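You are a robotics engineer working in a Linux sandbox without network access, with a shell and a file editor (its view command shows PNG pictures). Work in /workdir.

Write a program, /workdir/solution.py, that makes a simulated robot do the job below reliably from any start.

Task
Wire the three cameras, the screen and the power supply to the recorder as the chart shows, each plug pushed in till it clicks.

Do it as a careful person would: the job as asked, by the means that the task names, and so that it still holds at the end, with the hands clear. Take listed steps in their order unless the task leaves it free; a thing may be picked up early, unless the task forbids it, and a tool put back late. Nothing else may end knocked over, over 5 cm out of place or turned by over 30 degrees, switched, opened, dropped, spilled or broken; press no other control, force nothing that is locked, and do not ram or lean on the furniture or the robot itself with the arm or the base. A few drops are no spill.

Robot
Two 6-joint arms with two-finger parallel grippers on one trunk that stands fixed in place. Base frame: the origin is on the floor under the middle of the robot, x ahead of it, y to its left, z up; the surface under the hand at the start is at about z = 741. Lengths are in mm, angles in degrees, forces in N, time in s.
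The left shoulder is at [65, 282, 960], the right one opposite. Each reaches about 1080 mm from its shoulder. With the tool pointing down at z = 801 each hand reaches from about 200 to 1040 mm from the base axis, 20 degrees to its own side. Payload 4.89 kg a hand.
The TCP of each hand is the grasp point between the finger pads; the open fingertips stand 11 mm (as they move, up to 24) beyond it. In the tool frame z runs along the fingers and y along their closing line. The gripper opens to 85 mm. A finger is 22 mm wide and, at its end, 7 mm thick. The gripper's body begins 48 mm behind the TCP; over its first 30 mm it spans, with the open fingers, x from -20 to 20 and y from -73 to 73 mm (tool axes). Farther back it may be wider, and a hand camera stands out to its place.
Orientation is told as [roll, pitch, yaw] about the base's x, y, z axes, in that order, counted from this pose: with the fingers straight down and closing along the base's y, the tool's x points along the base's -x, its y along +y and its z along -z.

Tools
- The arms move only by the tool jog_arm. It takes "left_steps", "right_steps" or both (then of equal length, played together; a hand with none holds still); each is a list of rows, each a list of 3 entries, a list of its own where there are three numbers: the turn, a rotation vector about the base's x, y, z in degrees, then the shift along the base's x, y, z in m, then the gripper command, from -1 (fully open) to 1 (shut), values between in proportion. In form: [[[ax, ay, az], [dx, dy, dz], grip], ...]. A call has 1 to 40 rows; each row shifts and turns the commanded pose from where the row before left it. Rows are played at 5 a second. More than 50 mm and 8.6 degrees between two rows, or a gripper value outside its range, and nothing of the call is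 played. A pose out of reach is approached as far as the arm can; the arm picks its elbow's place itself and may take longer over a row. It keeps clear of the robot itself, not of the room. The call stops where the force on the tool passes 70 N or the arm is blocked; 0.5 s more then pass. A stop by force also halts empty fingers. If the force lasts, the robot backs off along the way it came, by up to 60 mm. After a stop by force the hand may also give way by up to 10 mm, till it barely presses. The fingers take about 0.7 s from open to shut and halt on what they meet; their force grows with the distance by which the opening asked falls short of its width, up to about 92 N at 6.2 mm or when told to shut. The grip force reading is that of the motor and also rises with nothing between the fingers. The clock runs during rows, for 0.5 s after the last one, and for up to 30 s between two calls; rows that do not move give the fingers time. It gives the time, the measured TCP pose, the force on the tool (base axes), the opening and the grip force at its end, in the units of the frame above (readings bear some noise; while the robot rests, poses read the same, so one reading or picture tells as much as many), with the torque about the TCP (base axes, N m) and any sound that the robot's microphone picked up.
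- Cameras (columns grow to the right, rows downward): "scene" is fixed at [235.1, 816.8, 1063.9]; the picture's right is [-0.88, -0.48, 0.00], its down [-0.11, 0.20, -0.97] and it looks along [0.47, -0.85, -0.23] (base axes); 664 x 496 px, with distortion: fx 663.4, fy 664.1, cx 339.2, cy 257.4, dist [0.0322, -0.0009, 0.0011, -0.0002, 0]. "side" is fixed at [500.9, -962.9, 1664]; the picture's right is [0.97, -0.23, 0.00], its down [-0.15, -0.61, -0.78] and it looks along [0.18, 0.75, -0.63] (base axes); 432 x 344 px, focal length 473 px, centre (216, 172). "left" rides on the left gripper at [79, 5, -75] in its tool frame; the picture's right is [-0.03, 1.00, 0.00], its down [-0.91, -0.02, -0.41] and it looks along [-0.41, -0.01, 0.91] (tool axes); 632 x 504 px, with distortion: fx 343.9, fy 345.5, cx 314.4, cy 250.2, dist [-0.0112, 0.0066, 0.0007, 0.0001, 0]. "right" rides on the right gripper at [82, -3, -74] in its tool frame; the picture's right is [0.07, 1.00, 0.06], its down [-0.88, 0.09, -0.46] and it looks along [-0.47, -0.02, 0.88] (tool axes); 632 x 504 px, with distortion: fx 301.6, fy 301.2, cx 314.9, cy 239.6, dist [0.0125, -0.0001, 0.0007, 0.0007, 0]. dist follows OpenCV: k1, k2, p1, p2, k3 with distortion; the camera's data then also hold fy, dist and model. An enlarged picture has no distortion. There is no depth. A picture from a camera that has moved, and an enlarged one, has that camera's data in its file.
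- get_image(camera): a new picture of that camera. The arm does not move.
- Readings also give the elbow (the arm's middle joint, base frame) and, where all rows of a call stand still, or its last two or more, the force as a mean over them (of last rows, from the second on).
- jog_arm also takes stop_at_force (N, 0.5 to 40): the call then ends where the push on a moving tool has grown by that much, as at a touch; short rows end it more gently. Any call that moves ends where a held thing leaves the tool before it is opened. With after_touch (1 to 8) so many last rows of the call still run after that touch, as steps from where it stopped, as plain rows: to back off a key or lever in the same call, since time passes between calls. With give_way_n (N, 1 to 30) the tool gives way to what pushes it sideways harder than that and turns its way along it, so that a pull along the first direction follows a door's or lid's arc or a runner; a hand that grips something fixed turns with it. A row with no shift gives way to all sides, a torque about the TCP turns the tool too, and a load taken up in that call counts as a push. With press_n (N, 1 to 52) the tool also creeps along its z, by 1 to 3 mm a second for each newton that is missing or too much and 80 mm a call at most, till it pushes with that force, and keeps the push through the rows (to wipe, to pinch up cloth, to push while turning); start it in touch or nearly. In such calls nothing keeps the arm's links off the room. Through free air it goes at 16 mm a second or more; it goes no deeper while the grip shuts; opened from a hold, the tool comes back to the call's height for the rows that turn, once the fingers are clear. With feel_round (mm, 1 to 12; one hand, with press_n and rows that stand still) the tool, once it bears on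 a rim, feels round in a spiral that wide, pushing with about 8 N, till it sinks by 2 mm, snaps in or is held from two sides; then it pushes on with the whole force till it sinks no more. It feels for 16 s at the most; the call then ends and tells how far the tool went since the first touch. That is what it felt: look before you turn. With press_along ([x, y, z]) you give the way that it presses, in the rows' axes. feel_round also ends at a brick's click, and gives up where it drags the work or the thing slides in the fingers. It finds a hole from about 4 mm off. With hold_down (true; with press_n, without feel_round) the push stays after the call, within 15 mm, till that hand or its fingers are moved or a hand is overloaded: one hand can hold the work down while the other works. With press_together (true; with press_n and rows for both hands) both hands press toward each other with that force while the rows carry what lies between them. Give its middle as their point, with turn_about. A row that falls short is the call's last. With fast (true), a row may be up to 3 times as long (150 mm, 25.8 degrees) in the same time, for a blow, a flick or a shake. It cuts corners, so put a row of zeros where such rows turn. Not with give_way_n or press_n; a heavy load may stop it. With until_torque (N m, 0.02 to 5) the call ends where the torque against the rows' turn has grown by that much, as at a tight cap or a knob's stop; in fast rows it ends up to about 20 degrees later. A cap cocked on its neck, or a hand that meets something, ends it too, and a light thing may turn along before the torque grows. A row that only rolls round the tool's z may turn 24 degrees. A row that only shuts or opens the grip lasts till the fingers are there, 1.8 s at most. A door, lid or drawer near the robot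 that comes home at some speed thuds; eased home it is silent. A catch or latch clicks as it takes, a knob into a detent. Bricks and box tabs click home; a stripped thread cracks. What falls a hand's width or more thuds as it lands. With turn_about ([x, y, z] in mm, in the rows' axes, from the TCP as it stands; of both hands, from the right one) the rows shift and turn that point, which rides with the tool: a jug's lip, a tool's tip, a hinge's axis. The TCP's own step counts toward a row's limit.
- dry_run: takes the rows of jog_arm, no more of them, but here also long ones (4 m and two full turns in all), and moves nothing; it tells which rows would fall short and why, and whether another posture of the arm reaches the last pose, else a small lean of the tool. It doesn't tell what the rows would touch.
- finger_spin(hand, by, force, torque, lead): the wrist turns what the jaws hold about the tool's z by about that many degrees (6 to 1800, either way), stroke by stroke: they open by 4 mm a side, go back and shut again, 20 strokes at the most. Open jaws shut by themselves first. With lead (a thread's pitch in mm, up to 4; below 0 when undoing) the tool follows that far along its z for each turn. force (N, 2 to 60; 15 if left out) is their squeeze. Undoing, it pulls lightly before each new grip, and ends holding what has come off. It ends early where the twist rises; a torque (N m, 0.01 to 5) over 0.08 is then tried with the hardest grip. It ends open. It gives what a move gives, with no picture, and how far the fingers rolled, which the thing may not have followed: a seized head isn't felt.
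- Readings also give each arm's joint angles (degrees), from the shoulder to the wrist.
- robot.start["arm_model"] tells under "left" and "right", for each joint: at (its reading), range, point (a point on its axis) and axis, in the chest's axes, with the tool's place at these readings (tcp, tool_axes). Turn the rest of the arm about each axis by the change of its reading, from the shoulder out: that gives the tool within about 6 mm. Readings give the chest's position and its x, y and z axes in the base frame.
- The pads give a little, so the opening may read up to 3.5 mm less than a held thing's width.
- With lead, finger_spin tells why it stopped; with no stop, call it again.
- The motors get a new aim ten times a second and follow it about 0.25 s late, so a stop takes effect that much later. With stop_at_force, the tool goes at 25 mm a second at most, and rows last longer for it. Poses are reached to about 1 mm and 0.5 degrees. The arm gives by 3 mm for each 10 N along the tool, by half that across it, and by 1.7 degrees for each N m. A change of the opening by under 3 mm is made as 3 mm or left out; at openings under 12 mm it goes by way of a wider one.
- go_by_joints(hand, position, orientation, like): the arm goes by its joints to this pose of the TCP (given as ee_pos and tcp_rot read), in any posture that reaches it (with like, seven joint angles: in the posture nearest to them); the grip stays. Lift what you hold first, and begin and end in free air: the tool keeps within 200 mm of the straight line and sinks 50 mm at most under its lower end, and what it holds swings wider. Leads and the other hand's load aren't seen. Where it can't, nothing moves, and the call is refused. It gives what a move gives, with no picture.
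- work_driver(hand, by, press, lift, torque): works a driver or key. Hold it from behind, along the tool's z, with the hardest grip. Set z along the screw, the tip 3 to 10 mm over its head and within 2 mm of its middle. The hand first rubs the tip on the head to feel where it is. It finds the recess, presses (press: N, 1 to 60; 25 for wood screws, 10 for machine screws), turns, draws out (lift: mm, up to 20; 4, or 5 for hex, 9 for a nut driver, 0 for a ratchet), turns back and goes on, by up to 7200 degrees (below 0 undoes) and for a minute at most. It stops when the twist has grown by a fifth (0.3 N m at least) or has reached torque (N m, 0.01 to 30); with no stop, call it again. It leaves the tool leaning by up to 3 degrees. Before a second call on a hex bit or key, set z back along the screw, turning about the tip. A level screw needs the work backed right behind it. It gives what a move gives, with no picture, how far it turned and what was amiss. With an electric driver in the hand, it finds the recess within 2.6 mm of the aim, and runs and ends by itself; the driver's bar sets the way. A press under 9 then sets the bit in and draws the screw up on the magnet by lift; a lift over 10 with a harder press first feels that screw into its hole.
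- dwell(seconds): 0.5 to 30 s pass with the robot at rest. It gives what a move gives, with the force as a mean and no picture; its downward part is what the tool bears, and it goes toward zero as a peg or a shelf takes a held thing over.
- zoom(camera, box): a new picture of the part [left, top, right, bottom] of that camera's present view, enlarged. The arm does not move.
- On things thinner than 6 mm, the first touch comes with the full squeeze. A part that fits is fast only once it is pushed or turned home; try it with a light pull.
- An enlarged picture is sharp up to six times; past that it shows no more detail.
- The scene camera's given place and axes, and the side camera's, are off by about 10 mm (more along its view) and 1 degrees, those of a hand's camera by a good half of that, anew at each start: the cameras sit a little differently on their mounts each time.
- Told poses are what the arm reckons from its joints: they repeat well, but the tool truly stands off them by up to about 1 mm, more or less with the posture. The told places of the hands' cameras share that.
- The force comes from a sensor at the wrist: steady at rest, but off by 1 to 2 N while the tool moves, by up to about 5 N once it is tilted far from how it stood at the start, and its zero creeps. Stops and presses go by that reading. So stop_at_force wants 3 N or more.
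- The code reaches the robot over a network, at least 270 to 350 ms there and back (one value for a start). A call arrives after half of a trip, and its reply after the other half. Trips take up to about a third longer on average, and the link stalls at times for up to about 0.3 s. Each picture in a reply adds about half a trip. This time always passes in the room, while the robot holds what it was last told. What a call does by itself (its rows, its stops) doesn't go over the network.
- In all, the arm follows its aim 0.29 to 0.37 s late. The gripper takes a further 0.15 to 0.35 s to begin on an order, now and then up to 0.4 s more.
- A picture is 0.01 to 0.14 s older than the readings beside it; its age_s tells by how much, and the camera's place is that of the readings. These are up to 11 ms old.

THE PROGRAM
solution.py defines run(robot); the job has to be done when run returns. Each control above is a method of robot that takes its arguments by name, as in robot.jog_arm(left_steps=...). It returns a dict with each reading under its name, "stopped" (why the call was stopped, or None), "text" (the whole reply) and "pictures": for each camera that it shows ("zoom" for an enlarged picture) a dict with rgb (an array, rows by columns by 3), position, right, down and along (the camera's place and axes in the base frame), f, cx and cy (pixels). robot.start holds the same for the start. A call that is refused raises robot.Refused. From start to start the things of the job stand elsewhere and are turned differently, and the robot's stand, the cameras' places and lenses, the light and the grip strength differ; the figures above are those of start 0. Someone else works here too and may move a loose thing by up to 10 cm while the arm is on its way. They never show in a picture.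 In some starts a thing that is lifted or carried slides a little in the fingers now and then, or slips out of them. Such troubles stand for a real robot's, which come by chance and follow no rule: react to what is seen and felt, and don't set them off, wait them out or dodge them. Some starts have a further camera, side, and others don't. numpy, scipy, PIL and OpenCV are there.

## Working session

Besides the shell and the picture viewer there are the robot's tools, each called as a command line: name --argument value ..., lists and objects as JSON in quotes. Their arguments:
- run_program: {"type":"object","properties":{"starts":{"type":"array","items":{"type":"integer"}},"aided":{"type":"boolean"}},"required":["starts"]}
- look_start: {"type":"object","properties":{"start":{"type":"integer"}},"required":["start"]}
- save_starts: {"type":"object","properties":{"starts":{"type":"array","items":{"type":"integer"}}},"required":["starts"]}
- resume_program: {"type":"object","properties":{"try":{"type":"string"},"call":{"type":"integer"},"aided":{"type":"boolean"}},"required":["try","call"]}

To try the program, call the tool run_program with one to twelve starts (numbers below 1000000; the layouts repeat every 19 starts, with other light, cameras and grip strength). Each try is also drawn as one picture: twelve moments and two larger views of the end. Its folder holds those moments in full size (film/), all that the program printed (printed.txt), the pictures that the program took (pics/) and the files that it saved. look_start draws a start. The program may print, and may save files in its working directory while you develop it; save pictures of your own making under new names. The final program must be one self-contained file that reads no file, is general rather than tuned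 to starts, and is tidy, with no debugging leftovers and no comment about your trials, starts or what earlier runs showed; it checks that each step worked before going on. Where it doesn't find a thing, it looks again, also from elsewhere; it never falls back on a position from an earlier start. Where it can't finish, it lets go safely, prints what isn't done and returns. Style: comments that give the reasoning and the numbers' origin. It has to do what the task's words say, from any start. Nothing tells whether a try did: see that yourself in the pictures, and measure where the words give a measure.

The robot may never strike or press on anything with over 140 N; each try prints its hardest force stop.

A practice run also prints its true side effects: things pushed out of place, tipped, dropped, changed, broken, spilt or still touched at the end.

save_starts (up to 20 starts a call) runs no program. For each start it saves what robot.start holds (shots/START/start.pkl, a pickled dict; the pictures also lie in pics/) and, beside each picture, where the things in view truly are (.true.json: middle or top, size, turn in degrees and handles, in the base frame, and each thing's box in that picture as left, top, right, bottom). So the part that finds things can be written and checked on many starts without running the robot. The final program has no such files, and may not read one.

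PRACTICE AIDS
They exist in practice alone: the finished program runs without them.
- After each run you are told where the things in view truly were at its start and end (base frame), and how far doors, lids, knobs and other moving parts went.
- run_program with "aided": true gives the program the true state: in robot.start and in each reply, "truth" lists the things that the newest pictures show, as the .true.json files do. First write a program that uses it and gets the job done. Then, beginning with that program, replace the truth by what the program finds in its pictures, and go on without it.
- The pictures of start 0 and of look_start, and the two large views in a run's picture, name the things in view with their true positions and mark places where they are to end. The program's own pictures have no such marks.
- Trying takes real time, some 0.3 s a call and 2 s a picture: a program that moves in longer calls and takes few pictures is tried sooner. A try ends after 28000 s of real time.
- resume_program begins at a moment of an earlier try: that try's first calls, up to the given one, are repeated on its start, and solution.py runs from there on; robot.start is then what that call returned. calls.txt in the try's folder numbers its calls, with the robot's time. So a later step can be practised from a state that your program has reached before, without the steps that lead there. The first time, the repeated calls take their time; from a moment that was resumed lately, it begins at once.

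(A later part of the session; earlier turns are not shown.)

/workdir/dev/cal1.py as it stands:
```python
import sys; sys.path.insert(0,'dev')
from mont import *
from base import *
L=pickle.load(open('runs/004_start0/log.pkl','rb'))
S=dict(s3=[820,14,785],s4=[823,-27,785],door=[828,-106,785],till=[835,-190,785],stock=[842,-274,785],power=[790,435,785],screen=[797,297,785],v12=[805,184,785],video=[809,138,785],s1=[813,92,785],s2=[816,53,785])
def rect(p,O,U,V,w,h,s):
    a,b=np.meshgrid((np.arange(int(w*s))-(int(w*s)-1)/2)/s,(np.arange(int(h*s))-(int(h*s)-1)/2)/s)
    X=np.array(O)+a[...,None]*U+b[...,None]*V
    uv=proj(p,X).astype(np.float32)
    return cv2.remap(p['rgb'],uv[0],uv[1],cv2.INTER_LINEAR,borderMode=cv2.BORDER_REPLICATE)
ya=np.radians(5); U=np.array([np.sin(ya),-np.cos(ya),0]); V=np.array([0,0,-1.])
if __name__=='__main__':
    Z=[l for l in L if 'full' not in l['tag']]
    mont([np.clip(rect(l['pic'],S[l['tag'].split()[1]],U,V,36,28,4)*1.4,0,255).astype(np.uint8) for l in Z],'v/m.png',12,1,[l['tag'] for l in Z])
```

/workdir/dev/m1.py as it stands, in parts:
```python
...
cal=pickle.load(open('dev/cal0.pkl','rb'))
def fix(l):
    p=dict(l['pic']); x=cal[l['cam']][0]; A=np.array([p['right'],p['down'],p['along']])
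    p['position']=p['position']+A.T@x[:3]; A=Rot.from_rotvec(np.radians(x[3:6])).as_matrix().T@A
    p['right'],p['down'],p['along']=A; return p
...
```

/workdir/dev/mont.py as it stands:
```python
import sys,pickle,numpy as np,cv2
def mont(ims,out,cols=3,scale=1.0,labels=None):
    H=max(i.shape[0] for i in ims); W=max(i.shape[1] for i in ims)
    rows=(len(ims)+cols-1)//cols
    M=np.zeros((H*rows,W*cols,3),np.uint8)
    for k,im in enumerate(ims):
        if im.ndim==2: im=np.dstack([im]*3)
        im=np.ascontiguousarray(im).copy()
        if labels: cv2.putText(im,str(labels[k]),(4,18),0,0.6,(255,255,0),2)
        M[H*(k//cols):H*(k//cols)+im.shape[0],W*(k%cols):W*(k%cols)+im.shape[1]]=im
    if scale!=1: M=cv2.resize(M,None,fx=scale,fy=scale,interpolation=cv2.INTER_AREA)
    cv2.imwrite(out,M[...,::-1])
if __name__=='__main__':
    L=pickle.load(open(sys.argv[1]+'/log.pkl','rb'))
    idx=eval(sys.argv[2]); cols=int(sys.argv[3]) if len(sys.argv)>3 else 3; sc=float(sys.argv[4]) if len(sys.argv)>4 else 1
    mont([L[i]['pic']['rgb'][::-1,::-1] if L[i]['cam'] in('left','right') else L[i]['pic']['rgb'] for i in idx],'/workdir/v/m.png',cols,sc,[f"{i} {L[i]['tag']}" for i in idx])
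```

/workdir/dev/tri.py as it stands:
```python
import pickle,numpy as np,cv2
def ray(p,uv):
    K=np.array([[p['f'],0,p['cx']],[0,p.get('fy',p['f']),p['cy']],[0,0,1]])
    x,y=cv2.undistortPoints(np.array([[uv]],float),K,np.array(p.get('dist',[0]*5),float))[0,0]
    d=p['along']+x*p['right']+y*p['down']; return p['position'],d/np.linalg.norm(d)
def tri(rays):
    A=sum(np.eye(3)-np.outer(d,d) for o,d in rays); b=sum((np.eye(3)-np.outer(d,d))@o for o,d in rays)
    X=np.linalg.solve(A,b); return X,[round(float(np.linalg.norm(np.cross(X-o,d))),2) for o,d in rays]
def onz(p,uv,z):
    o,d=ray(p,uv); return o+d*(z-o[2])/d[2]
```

View /workdir/v/m.png

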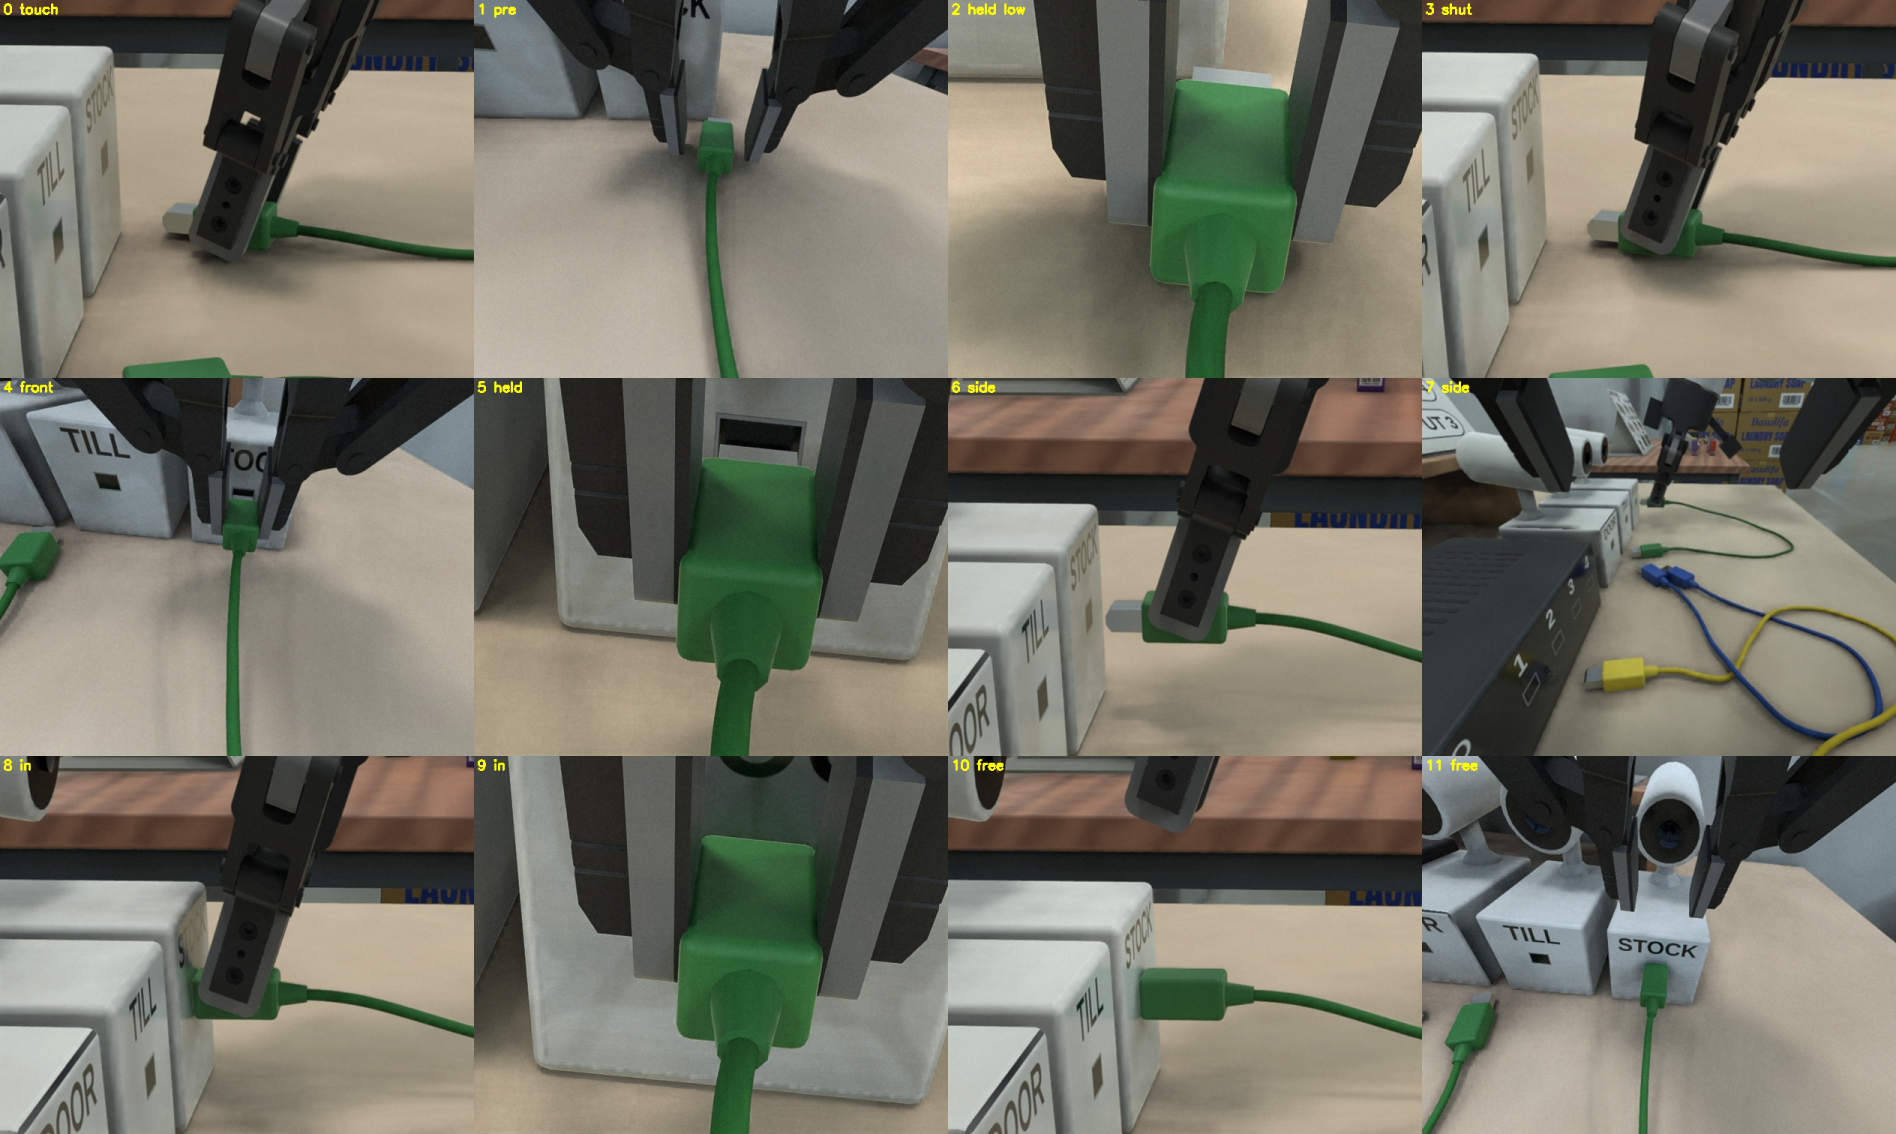

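```bash
cd /workdir; df -h . | tail -1; du -sh runs/*; mkdir -p src; cat > src/a_rig.py <<'EOF'
"""Wire three cameras, a screen and a power supply to a recorder, as its chart shows.

1. Find the row of devices, its sockets and their labels, and read the chart.
2. Calibrate both hand cameras on the sockets, which also places the sockets.
3. Plug by plug: survey the table, take a plug (first drawing it clear by its cord if
   the fingers have no room), measure how it sits in the fingers, push it in till it clicks.
4. Look at every socket once more and redo what is not seated.

Lengths are in mm, angles in degrees, forces in N, all in the base frame unless said otherwise.
"""
from dataclasses import dataclass

import cv2
import numpy as np
from scipy import ndimage
from scipy.optimize import least_squares
from scipy.spatial.transform import Rotation

UP = np.array([0.0, 0.0, 1.0])


class Trouble(Exception):
    """A step did not work; the text tells which."""


# ---------------------------------------------------------------- geometry

def turned(roll=0.0, pitch=0.0, yaw=0.0):
    return Rotation.from_euler("xyz", [roll, pitch, yaw], degrees=True).as_matrix()


def tool_axes(roll=0.0, pitch=0.0, yaw=0.0):
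    """The tool's axes (columns) for an orientation as the robot tells it."""
    return turned(roll, pitch, yaw) @ np.diag([-1.0, 1.0, -1.0])


def ahead(heading):
    return turned(yaw=heading)[:, 0]


def leftward(heading):
    return turned(yaw=heading)[:, 1]


def heading_of(vector):
    return float(np.degrees(np.arctan2(vector[1], vector[0])))


def wrapped(angle):
    return (angle + 180.0) % 360.0 - 180.0


def plane_grid(middle, across, down, width, height, scale):
    """The points of a picture laid on a plane, with scale pixels to the mm."""
    columns, rows = ((np.arange(n) - (n - 1) / 2) / scale
                     for n in (int(width * scale), int(height * scale)))
    return middle + columns[None, :, None] * across + rows[:, None, None] * down


def lookup(image, pixels):
    """Values of a one-channel image at (column, row) places, interpolated."""
    return ndimage.map_coordinates(image, [pixels[..., 1], pixels[..., 0]], order=1, mode="nearest")


# ---------------------------------------------------------------- cameras and arms

class View:
    """A hand camera's picture, with the error of the camera's mount taken out."""

    def __init__(self, picture, mount_error):
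        self.picture = picture
        self.rgb = picture["rgb"]
        told = np.array([picture["right"], picture["down"], picture["along"]])
        self.eye = picture["position"] + mount_error[:3] @ told
        self.axes = Rotation.from_rotvec(mount_error[3:], degrees=True).as_matrix().T @ told

    def project(self, points):
        p = self.picture
        local = (np.asarray(points) - self.eye) @ self.axes.T
        depth = np.maximum(local[..., 2], 1.0)
        x, y = local[..., 0] / depth, local[..., 1] / depth
        if "dist" in p:
            k1, k2, p1, p2, k3 = p["dist"]
            r2 = np.minimum(x * x + y * y, 2.5)  # the polynomial holds only inside the picture
            radial = 1 + r2 * (k1 + r2 * (k2 + r2 * k3))
            x, y = (x * radial + 2 * p1 * x * y + p2 * (r2 + 2 * x * x),
                    y * radial + 2 * p2 * x * y + p1 * (r2 + 2 * y * y))
        return np.stack([p["cx"] + p["f"] * x, p["cy"] + p.get("fy", p["f"]) * y], axis=-1)

    def shows(self, points, margin=0):
        pixels = self.project(points)
        size = np.array(self.rgb.shape[1::-1])
        return np.all((pixels >= margin) & (pixels <= size - 1 - margin), axis=-1)

    def sample(self, grid):
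        """The picture redrawn on a grid of points."""
        return cv2.remap(self.rgb, self.project(grid).astype(np.float32), None,
                         cv2.INTER_LINEAR, borderMode=cv2.BORDER_REPLICATE).astype(np.float32)


class Hand:
    """One arm with its gripper and camera."""

    def __init__(self, rig, name):
        self.rig, self.name = rig, name
        self.side = 1 if name == "left" else -1
        self.opening = 85.0
        # Rows count from the commanded pose, which differs from the measured one under load.
        self.aim = self.pose()
        self.lens = rig.reply["pictures"].get(name) or rig.robot.get_image(camera=name)["pictures"][name]
        position, axes = self.aim
        self.mount_place = (self.lens["position"] - position) @ axes
        self.mount_axes = np.array([self.lens[k] for k in ("right", "down", "along")]) @ axes
        self.mount_error = np.zeros(6)  # shift and turn, in the camera's axes

    def read(self, what):
        return np.array(self.rig.reply[f"{self.name}_{what}"], dtype=float)

    def pose(self):
        return self.read("ee_pos"), tool_axes(*self.read("tcp_rot"))

    def move(self, *poses, **options):
        return self.rig.move({self: poses}, **options)

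    def shift(self, by, **options):
        return self.move((self.aim[0] + by, self.aim[1]), **options)

    def grip(self, opening):
        self.opening = opening
        self.move()

    def camera(self):
        """The camera's geometry at the present pose, without taking a picture."""
        position, axes = self.pose()
        right, down, along = self.mount_axes @ axes.T
        return View({**self.lens, "position": position + axes @ self.mount_place,
                     "right": right, "down": down, "along": along}, self.mount_error)

    def past_fingers(self, points):
        """Which sight lines pass the fingertips (x to 11, z to 24 in the tool) with room to spare."""
        position, axes = self.pose()
        eye = (self.camera().eye - position) @ axes
        rays = (points - position) @ axes - eye
        return rays[..., 0] * (24 - eye[2]) > (13 - eye[0]) * rays[..., 2]

    def look(self, points=None):
        """A new picture; with points, enlarged to the box round them. None if that is out of view."""
        if points is None:
            reply = self.rig.robot.get_image(camera=self.name)
            return View(reply["pictures"][self.name], self.mount_error)
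        pixels = self.camera().project(points).reshape(-1, 2)
        size = np.array(self.lens["rgb"].shape[1::-1])
        low, high = np.clip(pixels.min(axis=0), 0, size), np.clip(pixels.max(axis=0), 0, size)
        if min(high - low) < 12:
            return None
        box = [int(v) for v in (*np.floor(low), *np.ceil(high))]
        return View(self.rig.robot.zoom(camera=self.name, box=box)["pictures"]["zoom"], self.mount_error)

    def viewpoint(self, target, distance, axes, slant=18.0):
        """The pose from which the target lies slant degrees off the tool's z, toward the fingers.

        The picture spans about -8 to 56 degrees and the fingertips begin at 35.
        """
        ray = axes @ [-np.sin(np.radians(slant)), 0.0, np.cos(np.radians(slant))]
        return target - distance * ray - axes @ self.mount_place, axes

    def rest(self):
        """High up before its own shoulder joint, out of the other arm's way."""
        return np.array([500.0, 500.0 * self.side, 1130.0]), tool_axes()


class Rig:
    """The robot: turns poses into rows and keeps the newest readings."""

    MOST_ROWS = 40
    TURN_STEP = 8.0  # a row may turn 8.6 degrees

    def __init__(self, robot):
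        self.robot, self.reply = robot, robot.start
        self.left, self.right = self.hands = Hand(self, "left"), Hand(self, "right")

    def other(self, hand):
        return self.right if hand is self.left else self.left

    def rows(self, hand, poses, step):
        rows = []
        position, axes = hand.aim
        for new_position, new_axes in poses:
            shift = new_position - position
            turn = Rotation.from_matrix(new_axes @ axes.T).as_rotvec(degrees=True)
            count = int(max(np.linalg.norm(shift) / step, np.linalg.norm(turn) / self.TURN_STEP)) + 1
            rows += [[(turn / count).tolist(), (shift / count / 1000).tolist()]] * count
            position, axes = new_position, new_axes
        return rows

    def move(self, paths, step=45.0, **options):
        """Take each hand through its poses, step mm a row at most. False if it was stopped."""
        rows = {hand: self.rows(hand, poses, step) for hand, poses in paths.items()}
        count = max(map(len, rows.values())) + 1  # a still row lets the arm and its picture settle
        for hand, own in rows.items():
            own += [[[0.0] * 3, [0.0] * 3]] * (count - len(own))
            rows[hand] = [row + [float(1 - 2 * hand.opening / 85)] for row in own]
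        for first in range(0, count, self.MOST_ROWS):
            steps = {f"{hand.name}_steps": own[first:first + self.MOST_ROWS] for hand, own in rows.items()}
            self.reply = self.robot.jog_arm(**steps, **options)
            if self.reply["stopped"]:
                for hand in paths:  # a stop puts the commanded pose where the tool got to
                    hand.aim = hand.pose()
                return False
        for hand, poses in paths.items():
            if poses:
                hand.aim = poses[-1]
        return True

    def travel(self, paths, **options):
        """A move through free air. False unless every hand arrived."""
        arrived = self.move(paths, **options)
        for hand in paths:
            if np.linalg.norm(hand.pose()[0] - hand.aim[0]) > 4:  # poses are met to about 1 mm
                hand.aim, arrived = hand.pose(), False
        return arrived

    def bring(self, hand, pose):
        """One hand goes to a pose in free air while the other makes room."""
        other = self.other(hand)
        paths = {hand: [pose], other: [other.rest()]}
        return self.travel(paths) or (self.travel({other: [other.rest()]}) and self.travel(paths))

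EOF
cat > src/b_row.py <<'EOF'

# ---------------------------------------------------------------- the row of devices

@dataclass
class Row:
    """The line on the table along which the devices' fronts stand."""
    foot: np.ndarray  # a point of it, near the middle of the row
    heading: float    # the way that the plugs go in

    def before(self, points):
        """How far points lie in front of the devices."""
        return (self.foot - points) @ ahead(self.heading)

    def along(self, points):
        return (points - self.foot) @ leftward(self.heading)

    def point(self, along, before=0.0, height=0.0):
        return self.foot + along * leftward(self.heading) - before * ahead(self.heading) + height * UP

    def front_grid(self, middle, width, height, scale):
        return plane_grid(middle, -leftward(self.heading), -UP, width, height, scale)


def dark_foot_line(view, grid, seen, scale):
    """(length, Row) of the longest straight edge where bright table ends at a deep dark block."""
    grey = cv2.medianBlur(view.sample(grid).mean(axis=2).astype(np.uint8), 5).astype(np.float32) + 5
    # The grid's rows run away from the robot. The recorder and the screen's foot are under
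    # half as bright as the table, and unlike a black plug they stay dark for 60 mm.
    gap, depth = int(6 * scale), int(60 * scale)
    behind = np.max([np.roll(np.where(seen, grey, 255), -k, axis=0) for k in range(gap, depth)], axis=0)
    front = np.roll(np.where(seen, grey, 0), gap, axis=0)
    fall = -np.gradient(grey, axis=0)
    edge = (behind < 0.6 * front) & (fall == ndimage.maximum_filter1d(fall, 4 * gap, axis=0))
    edge[:gap] = edge[-depth:] = False
    points, best = grid[edge], (0.0, None)
    for heading in np.arange(-40.0, 40.0, 0.5) if len(points) else ():
        reach = points @ ahead(heading)
        near = np.abs(reach[:, None] - reach[None, :]) < 3
        members = points[near[near.sum(axis=1).argmax()]]
        if len(members) / scale > max(best[0], 100):
            slope = np.polyfit(members[:, 1], members[:, 0], 1)[0]
            best = len(members) / scale, Row(members.mean(axis=0), heading_of([1.0, -slope]))
    return best

EOF
cat > dev/t_row.py <<'EOF'
import sys,pickle,glob; sys.path.insert(0,'dev')
from mont import mont
exec(open('src/a_rig.py').read()+open('src/b_row.py').read())
class FR:
    def __init__(s,d): s.start=d
ims=[];lab=[]
for s in range(39):
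    d=pickle.load(open(f'shots/{s}/start.pkl','rb')); rig=Rig(FR(d)); o=''
    for h in rig.hands:
        v=View(d['pictures'][h.name],np.zeros(6)); g=plane_grid(np.array([800,0,741.]),leftward(0),ahead(0),1400,700,.5)
        seen=v.shows(g)
        n,r=dark_foot_line(v,g,seen,.5)
        o+=f' | {n} {None if r is None else (r.foot.round(),round(r.heading,1))}'
    print(s,o)
EOF
python3 dev/t_row.py
```

```text
/dev/vda        252G  1.8G   80G   3% /
26M	runs/003_start0
137M	runs/004_start0
22M	runs/005_start0
0  | 200.0 (array([815., 109., 741.]), 3.7) | 268.0 (array([822., 119., 741.]), 4.2)
1  | 220.0 (array([859.,  66., 741.]), -6.1) | 152.0 (array([843., -81., 741.]), -5.1)
2  | 158.0 (array([872.,  89., 741.]), -2.8) | 148.0 (array([874., -98., 741.]), -0.9)
3  | 266.0 (array([906.,  71., 741.]), -1.4) | 206.0 (array([894., -57., 741.]), -1.3)
4  | 202.0 (array([802., 222., 741.]), 1.3) | 174.0 (array([806., 116., 741.]), 2.0)
5  | 204.0 (array([776., 155., 741.]), 5.4) | 156.0 (array([ 811., -107.,  741.]), 5.8)
6  | 186.0 (array([807., 124., 741.]), -1.8) | 204.0 (array([805.,  40., 741.]), -1.9)
7  | 190.0 (array([783., 164., 741.]), 6.0) | 238.0 (array([791., -29., 741.]), 6.1)
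8  | 174.0 (array([838., 118., 741.]), 5.6) | 114.0 (array([854., -45., 741.]), 7.6)
9  | 248.0 (array([896., 171., 741.]), -4.1) | 214.0 (array([881.,  58., 741.]), -3.1)
10  | 362.0 (array([838.,  48., 741.]), -6.1) | 190.0 (array([1019., -168.,  741.]), -6.1)
11  | 132.0 (array([755., 154., 741.]), -5.0) | 200.0 (array([755.,  73., 741.]), -4.8)
12  | 202.0 (array([829., -80., 741.]), -4.6) | 254.0 (array([824., -81., 741.]), -4.3)
13  | 194.0 (array([876.,  14., 741.]), -5.0) | 228.0 (array([883., -44., 741.]), -5.3)
14  | 144.0 (array([1012.,  406.,  741.]), -19.0) | 0.0 None
15  | 240.0 (array([907.,  91., 741.]), -3.9) | 232.0 (array([897.,  40., 741.]), -2.8)
16  | 222.0 (array([765.,  35., 741.]), -4.2) | 238.0 (array([772.,  49., 741.]), -4.2)
17  | 176.0 (array([831.,  91., 741.]), -3.1) | 178.0 (array([836., -35., 741.]), -4.3)
18  | 162.0 (array([742., 131., 741.]), 1.7) | 188.0 (array([739., 105., 741.]), 2.9)
19  | 180.0 (array([806., 115., 741.]), 3.3) | 174.0 (array([826., -42., 741.]), 1.6)
20  | 176.0 (array([855.,  45., 741.]), -5.5) | 252.0 (array([861.,  22., 741.]), -5.0)
21  | 236.0 (array([870.,  54., 741.]), -2.8) | 148.0 (array([877.,  19., 741.]), -2.2)
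22  | 166.0 (array([887.,  65., 741.]), -1.3) | 296.0 (array([913., -45., 741.]), -1.6)
23  | 248.0 (array([804., 171., 741.]), 1.8) | 238.0 (array([813., 131., 741.]), 1.1)
24  | 238.0 (array([776., 125., 741.]), 4.9) | 222.0 (array([783., 112., 741.]), 6.5)
25  | 150.0 (array([795., 129., 741.]), -1.7) | 130.0 (array([809.,   4., 741.]), -2.1)
26  | 154.0 (array([779., 134., 741.]), 7.0) | 168.0 (array([794.,  61., 741.]), 7.1)
27  | 138.0 (array([839., 147., 741.]), 6.9) | 148.0 (array([845.,  13., 741.]), 7.7)
28  | 176.0 (array([884., 102., 741.]), -4.0) | 252.0 (array([894.,  41., 741.]), -3.6)
29  | 238.0 (array([822.,   1., 741.]), -6.6) | 266.0 (array([828.,  18., 741.]), -7.2)
30  | 180.0 (array([765.,  86., 741.]), -4.1) | 0.0 None
31  | 308.0 (array([834., -51., 741.]), -5.1) | 130.0 (array([ 815., -165.,  741.]), -4.7)
32  | 162.0 (array([874.,   6., 741.]), -5.2) | 196.0 (array([874., -76., 741.]), -4.9)
33  | 228.0 (array([750., -61., 741.]), -6.0) | 154.0 (array([ 738., -192.,  741.]), -4.6)
34  | 254.0 (array([905., 140., 741.]), -4.3) | 106.0 (array([ 972., -629.,  741.]), 39.2)
35  | 180.0 (array([765.,  26., 741.]), -5.3) | 236.0 (array([763.,  29., 741.]), -4.4)
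36  | 254.0 (array([836., 125., 741.]), -2.4) | 242.0 (array([832.,  43., 741.]), -2.9)
37  | 188.0 (array([737., 136., 741.]), 2.7) | 228.0 (array([743., 112., 741.]), 3.5)
38  | 182.0 (array([813., 132., 741.]), 3.7) | 126.0 (array([821.,  42., 741.]), 4.8)
```

```bash
cd /workdir; cat > dev/t_lab.py <<'EOF'
from cal1 import *
from m1 import fix,cal
ims=[];lab=[]
for l in L:
    if 'full' in l['tag']: continue
    k,n=l['tag'].split()
    if k not in '05': continue
    ims.append(rect(fix(l),cal[l['cam']][1][n]+[0,0,14],U,V,80,44,4)); lab.append(n)
mont(ims,'v/m.png',5,1,lab)
EOF
cd /workdir; python3 dev/t_lab.py
```

```text
(no output)
```

View /workdir/v/m.png

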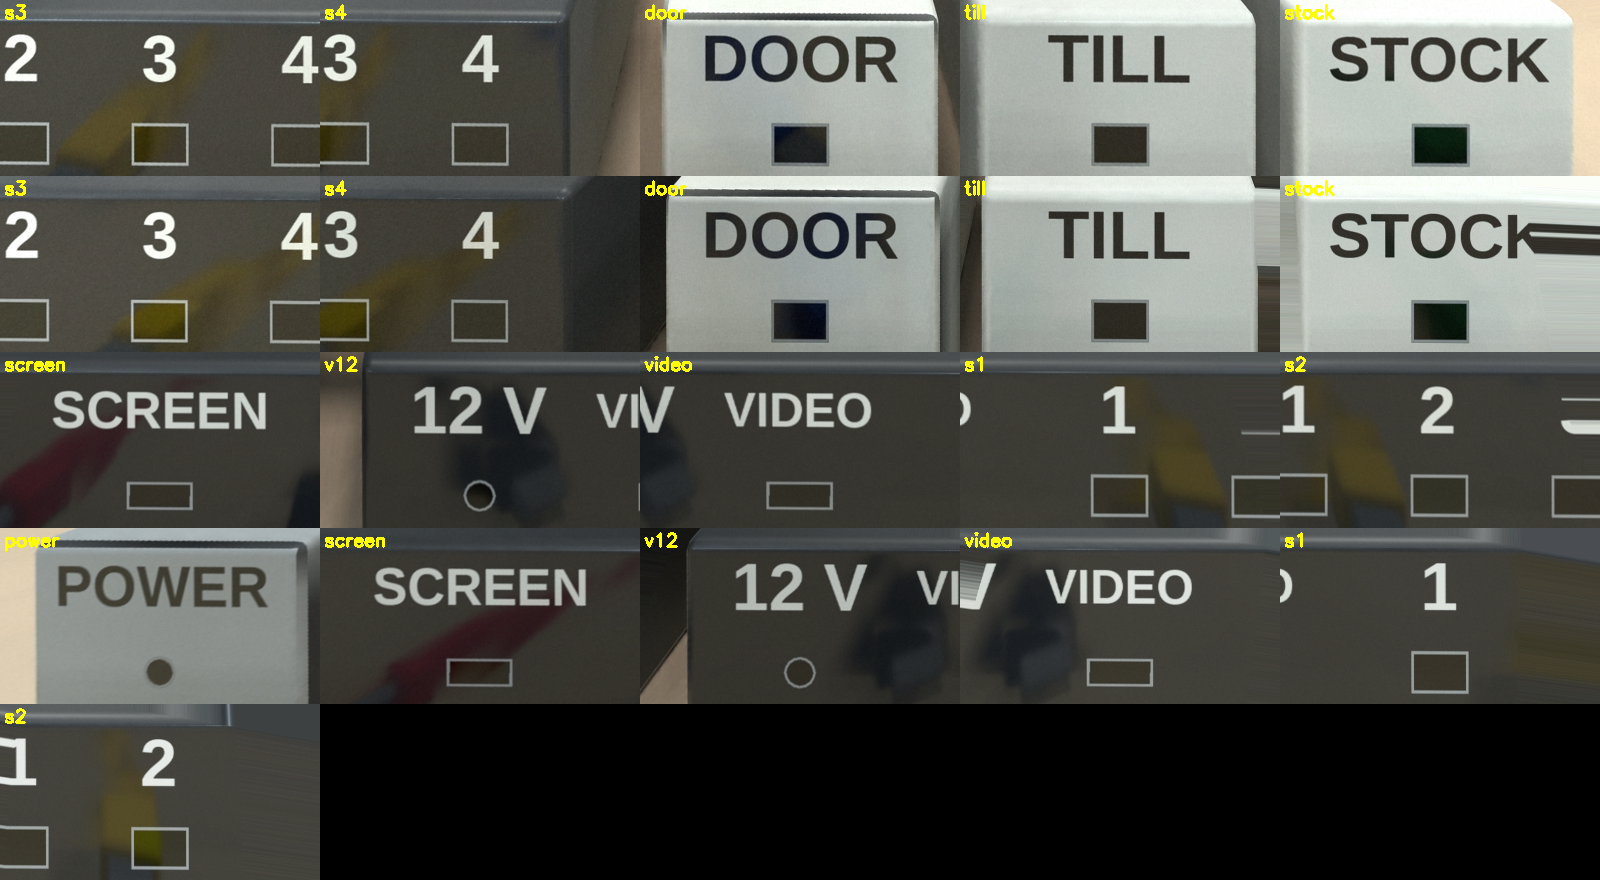

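```bash
cd /workdir; cat > src/b_row.py <<'EOF'

# ---------------------------------------------------------------- reading words

def ink_columns(ink):
    """A word cropped to its ink and scaled to one height, as a list of softened columns."""
    rows, columns = np.nonzero(ink)
    word = ink[rows.min():rows.max() + 1, columns.min():columns.max() + 1].astype(np.float32)
    width = max(round(24 * word.shape[1] / word.shape[0]), 2)
    return cv2.GaussianBlur(cv2.resize(word, (width, 24), interpolation=cv2.INTER_AREA), (0, 0), 1.0).T


@lru_cache(maxsize=None)
def printed(word):
    """The word in bold sans-serif capitals, like those of the labels."""
    sheet = Image.new("L", (1000, 130))
    ImageDraw.Draw(sheet).text((15, 10), word, fill=255, font=ImageFont.load_default(90), stroke_width=2)
    return ink_columns(np.array(sheet) > 127)


def mismatch(seen, model):
    """Mean squared difference of two words after the best stretching, as fonts differ in widths."""
    costs = ((seen[:, None] - model[None]) ** 2).mean(axis=2)
    stretch = 0.02  # small against the 0.3 of two unlike columns
    total = np.concatenate([[0.0], np.full(len(model), np.inf)])
    for cost in costs:
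        entered = np.minimum(total[:-1] + 2 * cost, total[1:] + cost + stretch)
        run = np.cumsum(cost + stretch)
        total = np.concatenate([[np.inf], np.minimum.accumulate(entered - run) + run])
    return total[-1] / (len(seen) + len(model))


def read_word(ink, words):
    """Which of the words the ink shows; None if it is like none of them."""
    if not ink.any():
        return None
    seen = ink_columns(ink)
    cost, word = min((mismatch(seen, printed(word)), word) for word in words)
    NOTE('word', sorted((round(float(mismatch(seen, printed(w))), 3), w) for w in words)[:3])  # DEV
    return word if cost < 0.085 else None


def read_label(view, row, socket, words):
    """The label of a socket: letters 8 to 12 mm tall, up to 56 wide, centred 21 mm above it."""
    scale = 6
    grid = row.front_grid(socket + 21 * UP, 66, 19, scale)
    grey = cv2.GaussianBlur(view.sample(grid).min(axis=2), (0, 0), 1.0)
    middle = grey.shape[1] // 2
    core = grey[3 * scale:-3 * scale, middle - 15 * scale:middle + 15 * scale]
    ground = np.median(grey[-2 * scale:, middle - 20 * scale:middle + 20 * scale])
    contrast = max(np.percentile(core, [2, 98]) - ground, key=abs)
    if abs(contrast) < 0.15 * ground:
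        return None
    count, parts, stats, _ = cv2.connectedComponentsWithStats(((grey - ground) / contrast > 0.5).astype(np.uint8))
    letters = [k for k in range(1, count) if 6 * scale < stats[k, 3] < 15 * scale]
    # Grow the word from the middle: a space is 5 mm wide, the next label over 12 mm away.
    reach, word = 0, []
    for k in sorted(letters, key=lambda k: abs(stats[k, 0] + stats[k, 2] / 2 - middle)):
        offset = abs(stats[k, 0] + stats[k, 2] / 2 - middle)
        if offset - stats[k, 2] / 2 < reach + 8 * scale:
            reach = max(reach, offset + stats[k, 2] / 2)
            word.append(k)
    return read_word(np.isin(parts, word), words)


# ---------------------------------------------------------------- the row of devices

@dataclass
class Row:
    """The line on the table along which the devices' fronts stand."""
    foot: np.ndarray  # a point of it, near the middle of the row
    heading: float    # the way that the plugs go in

    def before(self, points):
        """How far points lie in front of the devices."""
        return (self.foot - points) @ ahead(self.heading)

    def along(self, points):
        return (points - self.foot) @ leftward(self.heading)

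    def point(self, along, before=0.0, height=0.0):
        return self.foot + along * leftward(self.heading) - before * ahead(self.heading) + height * UP

    def front_grid(self, middle, width, height, scale):
        return plane_grid(middle, -leftward(self.heading), -UP, width, height, scale)


def foot_lines(view, grid, seen, scale):
    """(length, Row) of straight edges where bright table ends at a deep dark block."""
    grey = cv2.medianBlur(view.sample(grid).mean(axis=2).astype(np.uint8), 5).astype(np.float32) + 5
    # The grid's rows run away from the robot. The recorder and the screen's foot are about
    # a third as bright as the table, and unlike a black plug they stay dark for 60 mm.
    gap, depth = int(6 * scale), int(60 * scale)
    behind = np.max([np.roll(np.where(seen, grey, 255), -k, axis=0) for k in range(gap, depth)], axis=0)
    front = np.roll(np.where(seen, grey, 0), gap, axis=0)
    fall = -np.gradient(grey, axis=0)
    edge = (behind < 0.6 * front) & (fall == ndimage.maximum_filter1d(fall, 4 * gap, axis=0))
    edge[:gap] = edge[-depth:] = False
    points, lines = grid[edge], []
    while len(points) > 100 * scale:
        best = []
        for heading in np.arange(-35.0, 35.0, 0.5):
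            reach = points @ ahead(heading)
            near = np.abs(reach[:, None] - reach[None, :]) < 3
            best = max(best, near[near.sum(axis=1).argmax()], key=np.sum)
        if best.sum() < 100 * scale:
            break
        slope = np.polyfit(points[best, 1], points[best, 0], 1)[0]
        lines.append((best.sum() / scale, Row(points[best].mean(axis=0), heading_of([1.0, -slope]))))
        points = points[~best]
    return lines


def row_guesses(rig):
    """Likely rows as seen from above, the best first, from one viewpoint after another."""
    scale = 0.5
    grid = plane_grid(np.array([830.0, 0.0, TABLE_HEIGHT]), leftward(0), ahead(0), 1400, 700, scale)
    for x, y, z in ((580, 170, 1130), (660, 260, 1180), (500, 200, 1080)):
        rig.travel({hand: [(np.array([x, y * hand.side, z], float), tool_axes(pitch=-18))] for hand in rig.hands})
        lines = []
        for hand in rig.hands:
            view = hand.look()
            lines += foot_lines(view, grid, view.shows(grid) & hand.past_fingers(grid), scale)
        # The table's far edge can look the same, so a line loses weight the farther back it lies.
        NOTE('lines', [(n, r.foot.round(), round(r.heading, 1)) for n, r in lines])  # DEV
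        for _, row in sorted(lines, key=lambda line: 2 * line[1].foot[0] - line[0])[:2]:
            yield row


def mouth_outline(kind):
    """Points and outward normals on the four sides of a socket's mouth, in picture axes."""
    points, normals = [], []
    for quarter in range(4):
        spread = np.linspace(-0.8, 0.8, 12)
        angles = (quarter + spread / 2 * kind.round) * np.pi / 2
        normal = np.stack([np.cos(angles), np.sin(angles)], axis=1)
        sideways = 0 if kind.round else spread[:, None] * normal[:, ::-1]
        points.append((normal + sideways) * kind.mouth / 2)
        normals.append(normal)
    return np.array(points), np.array(normals)


def find_mouths(view, row, middle, width, height, kind):
    """Middles of the sockets of a kind in a window on the devices' fronts, the clearest first.

    A mouth mirrors whatever lies before it, but it is always darker than its metal frame.
    """
    scale = 8
    grid = row.front_grid(middle, width, height, scale)
    grey = cv2.GaussianBlur(view.sample(grid).mean(axis=2), (0, 0), 1.3)
    down, right = np.gradient(np.log(grey + 10) * scale)
    points, normals = mouth_outline(kind)
    score = view.shows(grid, 2).astype(np.float32)
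    for side, slope in zip(points, (right, down, -right, -down)):
        # A frame's edge brightens by 50 % a mm or more, grain by under 10 %. The dilation
        # allows for the few percent that the scale is off before calibration.
        edge = cv2.dilate(np.clip((slope - 0.1) / 0.2, 0, 1).astype(np.float32), np.ones((5, 5)))
        score *= np.mean([np.roll(edge, -np.round(p * scale).astype(int), (1, 0)) for p in side], axis=0)
    score = cv2.GaussianBlur(score, (0, 0), 1.0)
    points, normals, found = points.reshape(-1, 2), normals.reshape(-1, 2), []
    steps = np.arange(-7, 7.1, 0.25)
    while score.max() > 0.45:
        spot = np.unravel_index(score.argmax(), score.shape)
        peak = score.max()  # DEV
        cv2.circle(score, (int(spot[1]), int(spot[0])), 5 * scale, 0, -1)
        profiles = lookup(grey, spot[::-1] + points[:, None] * scale + steps[:, None] * normals[:, None])
        offsets = steps[ndimage.gaussian_filter1d(profiles, 3, axis=1, order=1).argmax(axis=1)] / scale
        terms = np.hstack([normals, normals ** 2])  # the outline may shift and grow
        fit = least_squares(lambda x: terms @ x - offsets, np.zeros(4), loss="soft_l1", f_scale=0.1)
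        NOTE('mouth', kind.mouth, grid[spot].round(1), round(float(peak), 2), fit.x.round(2), np.median(np.abs(fit.fun)).round(3), level=2)  # DEV
        if np.median(np.abs(fit.fun)) < 0.15:
            found.append(grid[spot] - fit.x[0] * leftward(row.heading) - fit.x[1] * UP)
    return found


def scan_fronts(hand, row, station, sockets):
    """Add the labelled sockets within 250 mm of a station along the row."""
    for offset in (-200, -100, 0, 100, 200):
        middle = row.point(station + offset, height=SOCKET_HEIGHT)
        view = hand.look(row.front_grid(middle + 10 * UP, 170, 80, 0.1))
        if view is None:
            continue
        for kind in KINDS:
            for place in find_mouths(view, row, middle, 126, 56, kind):
                label = read_label(view, row, place, kind.labels)
                if label and label not in sockets:
                    sockets[label] = place


def find_sockets(rig):
    """The row and {label: place} of all sockets, good to about 10 mm."""
    best = {}
    for attempt, row in enumerate(row_guesses(rig)):
        sockets = {}
        axes = tool_axes(pitch=-32 - 3 * (attempt % 3), yaw=row.heading)
        for station in (200, -200, 380, -380, 0):
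            hand = rig.left if station > 0 else rig.right
            rig.bring(hand, hand.viewpoint(row.point(station, height=SOCKET_HEIGHT), 340, axes))
            scan_fronts(hand, row, station, sockets)
            NOTE('scan', station, {k: v.round() for k, v in sockets.items()})  # DEV
            if len(sockets) == len(KIND_OF_SOCKET):
                return row, sockets
            if not sockets:
                break
        best = max(best, sockets, key=len)
    raise Trouble("sockets not found: " + ", ".join(sorted(set(KIND_OF_SOCKET) - set(best))))


def adjust(sightings, places):
    """Bundle adjustment: the mount's error and the places that fit (label, view, pixel) best."""
    labels = sorted({label for label, _, _ in sightings})
    start = np.concatenate([np.zeros(6)] + [places[label] for label in labels])
    # Weak priors (6 mm and 0.6 degrees for the mount) keep it solvable from few views.
    weights = 0.1 / np.array([6.0] * 3 + [0.6] * 3 + [15.0] * 3 * len(labels))

    def misses(x):
        out = []
        for label, picture, pixel in sightings:
            view, place = View(picture, x[:6]), x[6 + 3 * labels.index(label):][:3]
            out.append((view.project(place) - pixel) * np.linalg.norm(place - view.eye) / picture["f"])
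        return np.concatenate(out + [(x - start) * weights])

    fit = least_squares(misses, least_squares(misses, start).x, loss="cauchy", f_scale=0.3)
    miss = np.percentile(np.abs(fit.fun[:2 * len(sightings)]), 80)
    return fit.x[:6], dict(zip(labels, fit.x[6:].reshape(-1, 3))), miss


def calibrate(hand, row, places):
    """Find the camera's true mount from views of some sockets; returns their exact places.

    The mount shows only when the hand turns, so the views differ about all three axes.
    """
    places, sightings = dict(places), []
    views = ((300, 0, -35, 0), (300, 0, -50, 0), (290, 20, -35, 0), (290, 0, -32, 28), (340, 0, -18, 0),
             (290, 0, -32, -28), (290, -20, -35, 0), (320, 12, -42, -15), (320, -12, -42, 15))
    for count, (distance, roll, pitch, yaw) in enumerate(views, 1):
        middle = np.mean(list(places.values()), axis=0)
        axes = tool_axes(roll, pitch, row.heading + yaw)
        hand.rig.bring(hand, hand.viewpoint(middle, distance, axes, slant=min(52 + pitch, 22)))
        for label, place in places.items():
            window = (50, 40) if count < 4 else (32, 24)
            view = hand.look(row.front_grid(place, *window, 0.5)) if hand.past_fingers(place) else None
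            found = find_mouths(view, row, place, *window, KIND_OF_SOCKET[label]) if view else []
            if found:
                nearest = min(found, key=lambda mouth: np.linalg.norm(mouth - place))
                sightings.append((label, view.picture, view.project(nearest)))
        if count < 3 or not sightings:
            continue
        hand.mount_error, fitted, miss = adjust(sightings, places)
        places.update(fitted)
        seen = [sum(label == sighting[0] for sighting in sightings) for label in places]
        NOTE('calib', hand.name, count, hand.mount_error.round(2), round(miss, 3), seen)  # DEV
        if count >= 7 and miss < 0.4 and min(seen) >= 3:
            return places
    raise Trouble(f"the {hand.name} camera could not be calibrated on the sockets")


def measure_row(rig):
    """The row and {label: place} of all sockets, good to a fraction of a millimetre."""
    row, sockets = find_sockets(rig)
    order = sorted(sockets, key=lambda label: row.along(sockets[label]))
    half = len(order) // 2 + 1
    for hand, labels in ((rig.right, order[:half]), (rig.left, order[half:])):
        sockets.update(calibrate(hand, row, {label: sockets[label] for label in labels}))
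    places = np.array(list(sockets.values()))
    slope = np.polyfit(places[:, 1], places[:, 0], 1)[0]
    return Row(places.mean(axis=0) - SOCKET_HEIGHT * UP, heading_of([1.0, -slope])), sockets

EOF
python3 - <<'EOF'
s=open('/workdir/src/a_rig.py').read()
s=s.replace('''from dataclasses import dataclass

import cv2
import numpy as np
''','''from dataclasses import dataclass
from functools import lru_cache

import cv2
import numpy as np
from PIL import Image, ImageDraw, ImageFont
''').replace('''UP = np.array([0.0, 0.0, 1.0])
''','''UP = np.array([0.0, 0.0, 1.0])
TABLE_HEIGHT = 741.0  # from the robot's description; it only aims the first look
SOCKET_HEIGHT = 40.0  # of a socket's middle over the foot of its device


@dataclass(frozen=True)
class Kind:
    """A type of connector, with its sizes as measured in calibrated close-ups."""
    body: tuple    # length, width, height of the part that is held
    nose: tuple    # length, width, height of the part that goes in
    mouth: tuple   # width, height of the socket inside its frame
    round: bool
    labels: tuple  # the sockets that take it


NETWORK = Kind((30.0, 17.0, 15.0), (13.0, 12.0, 8.2), (13.0, 9.1), False,
               ("1", "2", "3", "4", "DOOR", "TILL", "STOCK"))
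VIDEO = Kind((30.0, 21.0, 13.0), (9.0, 14.0, 4.6), (15.1, 5.7), False, ("SCREEN", "VIDEO"))
BARREL = Kind((30.0, 13.0, 13.0), (10.0, 5.5, 5.5), (6.4, 6.4), True, ("POWER", "12 V"))
KINDS = (NETWORK, VIDEO, BARREL)  # in the task's order: cameras, screen, and the power last
KIND_OF_SOCKET = {label: kind for kind in KINDS for label in kind.labels}
''')
open('/workdir/src/a_rig.py','w').write(s)
EOF
cat > dev/hook.py <<'EOF'

# ---- development hooks
import pickle as _pickle, time as _time, traceback as _tb
np.set_printoptions(precision=2, suppress=True, linewidth=200, legacy='1.25')
_LOG = []; _NOTES = []
def NOTE(*a, level=1):
    line = f'[{len(_LOG)}] ' + ' '.join(str(x) for x in a).replace('array', '')
    _NOTES.append((level, line))
def KEEP(tag, **data):
    _KEPT.append((len(_LOG), tag, data))
_KEPT = []
class _Rec:
    def __init__(s, robot): s._r = robot; s.start = robot.start; s.Refused = robot.Refused
    def __getattr__(s, name):
        def call(**kw):
            r = getattr(s._r, name)(**kw)
            c = dict(r); c['pictures'] = {k: {**p, 'rgb': cv2.imencode('.png', p['rgb'], [cv2.IMWRITE_PNG_COMPRESSION, 1])[1]} for k, p in r.get('pictures', {}).items()}
            _LOG.append((name, kw, c))
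            if name == 'jog_arm':
                hs = [k[:-6] for k in kw if k.endswith('_steps')]
                extra = [l for l in r['text'].split('\n') if not l.startswith(('left_', 'right_', 'chest', 'time_s', 'right joints', 'left joints'))]
                NOTE('  jog', r['time_s'], *[(h[0], r[h + '_ee_pos'], r[h + '_tcp_rot'], 'F', r[h + '_wrist_force'], 'w', r[h + '_grip_width']) for h in hs], extra, level=1 if extra else 2)
            return r
        return call
_run = run
def run(robot):
    t0 = _time.time(); c0 = _time.process_time()
    try:
        _run(_Rec(robot))
    except Exception:
        print(_tb.format_exc()[-1200:])
    finally:
        _pickle.dump((robot.start, _LOG, _KEPT), open('rec.pkl', 'wb'))
        open('notes.txt', 'w').write('\n'.join(l for v, l in _NOTES if v <= 1) + '\n')
        open('notes2.txt', 'w').write('\n'.join(l for v, l in _NOTES) + '\n')
        print('real', round(_time.time() - t0), 'cpu', round(_time.process_time() - c0))
EOF
cat > dev/e4.py <<'EOF'
def run(robot):
    rig = Rig(robot)
    row, sockets = measure_row(rig)
    print(row.foot, round(row.heading,2))
    NOTE('row', row.foot, row.heading, {k: np.array([row.along(v), row.before(v), v[2]-row.foot[2]]).round(1) for k, v in sockets.items()})
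    KEEP('row', foot=row.foot, heading=row.heading, sockets=sockets, left=rig.left.mount_error, right=rig.right.mount_error)
    h = rig.right
    rig.bring(h, h.viewpoint(row.point(-60,-290,260), 520, tool_axes(pitch=-50,yaw=row.heading), slant=22))
    h.look(); KEEP('chart'); h.look(row.front_grid(row.point(-60,-290,260),520,400,.1)); KEEP('chartzoom')
    rig.travel({h:[h.viewpoint(row.point(260*h.side,200),460,tool_axes(pitch=0,yaw=row.heading),slant=12)] for h in rig.hands})
    for h in rig.hands:
        h.look(); KEEP('over',hand=h.name,pose=h.pose())
        for a in (90,430):
            h.look(plane_grid(row.point(a*h.side,200),leftward(row.heading),ahead(row.heading),380,420,.05)); KEEP('tile',hand=h.name,pose=h.pose())
EOF
cat src/a_rig.py src/b_row.py dev/e4.py dev/hook.py > solution.py
```

```text
(no output)
```

run_program --starts '[14,15]' --aided true

```text
start 14: the program ran to its end; ended at 90 s after 75 calls; force stops 0; side effects: none; picture: runs/006_start14/film.png
truly, at the start (base frame, mm): red lead middle [621.0, 319.0, 743.0]; red plug middle [789.0, 324.0, 747.0], turned -97.0 degrees; red plug middle [684.0, 231.0, 747.0], turned -135.0 degrees; black lead middle [559.0, 116.0, 744.0]; black plug middle [696.0, 123.0, 747.0], turned -101.0 degrees; black plug middle [668.0, 69.0, 747.0], turned -97.0 degrees; yellow lead middle [569.0, -8.0, 745.0]; yellow plug middle [695.0, -55.0, 748.0], turned -119.0 degrees; yellow plug middle [659.0, -102.0, 748.0], turned -125.0 degrees; blue lead middle [521.0, -191.0, 743.0]; blue plug middle [640.0, -210.0, 748.0], turned -146.0 degrees; blue plug middle [612.0, -316.0, 748.0], turned -132.0 degrees; green lead middle [546.0, -368.0, 743.0]; green plug middle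 [660.0, -354.0, 748.0], turned -98.0 degrees; green plug middle [684.0, -413.0, 748.0], turned -107.0 degrees
truly, at the end (base frame, mm): red lead middle [621.0, 319.0, 743.0]; red plug middle [789.0, 324.0, 747.0], turned -97.0 degrees; red plug middle [684.0, 231.0, 747.0], turned -135.0 degrees; black lead middle [559.0, 116.0, 744.0]; black plug middle [696.0, 123.0, 747.0], turned -101.0 degrees; black plug middle [668.0, 69.0, 747.0], turned -97.0 degrees; yellow lead middle [569.0, -8.0, 745.0]; yellow plug middle [695.0, -55.0, 748.0], turned -119.0 degrees; yellow plug middle [659.0, -102.0, 748.0], turned -125.0 degrees; blue lead middle [521.0, -191.0, 743.0]; blue plug middle [640.0, -210.0, 748.0], turned -146.0 degrees; blue plug middle [612.0, -316.0, 748.0], turned -132.0 degrees; green lead middle [546.0, -368.0, 743.0]; green plug middle [660.0, -354.0, 748.0], turned -98.0 degrees; green plug middle [684.0, -413.0, 748.0], turned -107.0 degrees
Traceback (most recent call last):
  File "solution.py", line 560, in run
    _run(_Rec(robot))
    ~~~~^^^^^^^^^^^^^
  File "solution.py", line 520, in run
    row, sockets = measure_row(rig)
                   ~~~~~~~~~~~^^^^^
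  File "solution.py", line 509, in measure_row
    row, sockets = find_sockets(rig)
                   ~~~~~~~~~~~~^^^^^
  File "solution.py", line 455, in find_sockets
    raise Trouble("sockets not found: " + ", ".join(sorted(set(KIND_OF_SOCKET) - set(best))))
<run_path>.Trouble: sockets not found: 1

real 121 cpu 22

start 15: the program ran to its end; ended at 154 s after 129 calls; force stops 0; side effects: none; picture: runs/006_start15/film.png
truly, at the start (base frame, mm): red lead middle [754.0, 349.0, 740.0]; red plug middle [846.0, 458.0, 744.0], turned -44.0 degrees; red plug middle [898.0, 322.0, 744.0], turned -83.0 degrees; black lead middle [757.0, 196.0, 740.0]; black plug middle [885.0, 197.0, 744.0], turned -113.0 degrees; black plug middle [872.0, 126.0, 744.0], turned -102.0 degrees; yellow lead middle [724.0, -12.0, 740.0]; yellow plug middle [848.0, 8.0, 745.0], turned -101.0 degrees; yellow plug middle [850.0, -86.0, 745.0], turned -103.0 degrees; blue lead middle [720.0, -172.0, 740.0]; blue plug middle [828.0, -113.0, 745.0], turned -78.0 degrees; blue plug middle [866.0, -215.0, 745.0], turned -106.0 degrees; green lead middle [725.0, -348.0, 740.0]; green plug middle [791.0, -271.0, 745.0], turned -51.0 degrees; green plug middle [850.0, -264.0, 745.0], turned -52.0 degrees
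truly, at the end (base frame, mm): red lead middle [754.0, 349.0, 740.0]; red plug middle [846.0, 458.0, 744.0], turned -44.0 degrees; red plug middle [898.0, 322.0, 744.0], turned -83.0 degrees; black lead middle [757.0, 196.0, 740.0]; black plug middle [885.0, 197.0, 744.0], turned -113.0 degrees; black plug middle [872.0, 126.0, 744.0], turned -102.0 degrees; yellow lead middle [724.0, -12.0, 740.0]; yellow plug middle [848.0, 8.0, 745.0], turned -101.0 degrees; yellow plug middle [850.0, -86.0, 745.0], turned -103.0 degrees; blue lead middle [720.0, -172.0, 740.0]; blue plug middle [828.0, -113.0, 745.0], turned -78.0 degrees; blue plug middle [866.0, -215.0, 745.0], turned -106.0 degrees; green lead middle [725.0, -348.0, 740.0]; green plug middle [791.0, -271.0, 745.0], turned -51.0 degrees; green plug middle [850.0, -264.0, 745.0], turned -52.0 degrees
Traceback (most recent call last):
  File "solution.py", line 560, in run
    _run(_Rec(robot))
    ~~~~^^^^^^^^^^^^^
  File "solution.py", line 520, in run
    row, sockets = measure_row(rig)
                   ~~~~~~~~~~~^^^^^
  File "solution.py", line 509, in measure_row
    row, sockets = find_sockets(rig)
                   ~~~~~~~~~~~~^^^^^
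  File "solution.py", line 455, in find_sockets
    raise Trouble("sockets not found: " + ", ".join(sorted(set(KIND_OF_SOCKET) - set(best))))
<run_path>.Trouble: sockets not found: 1

real 202 cpu 39
```

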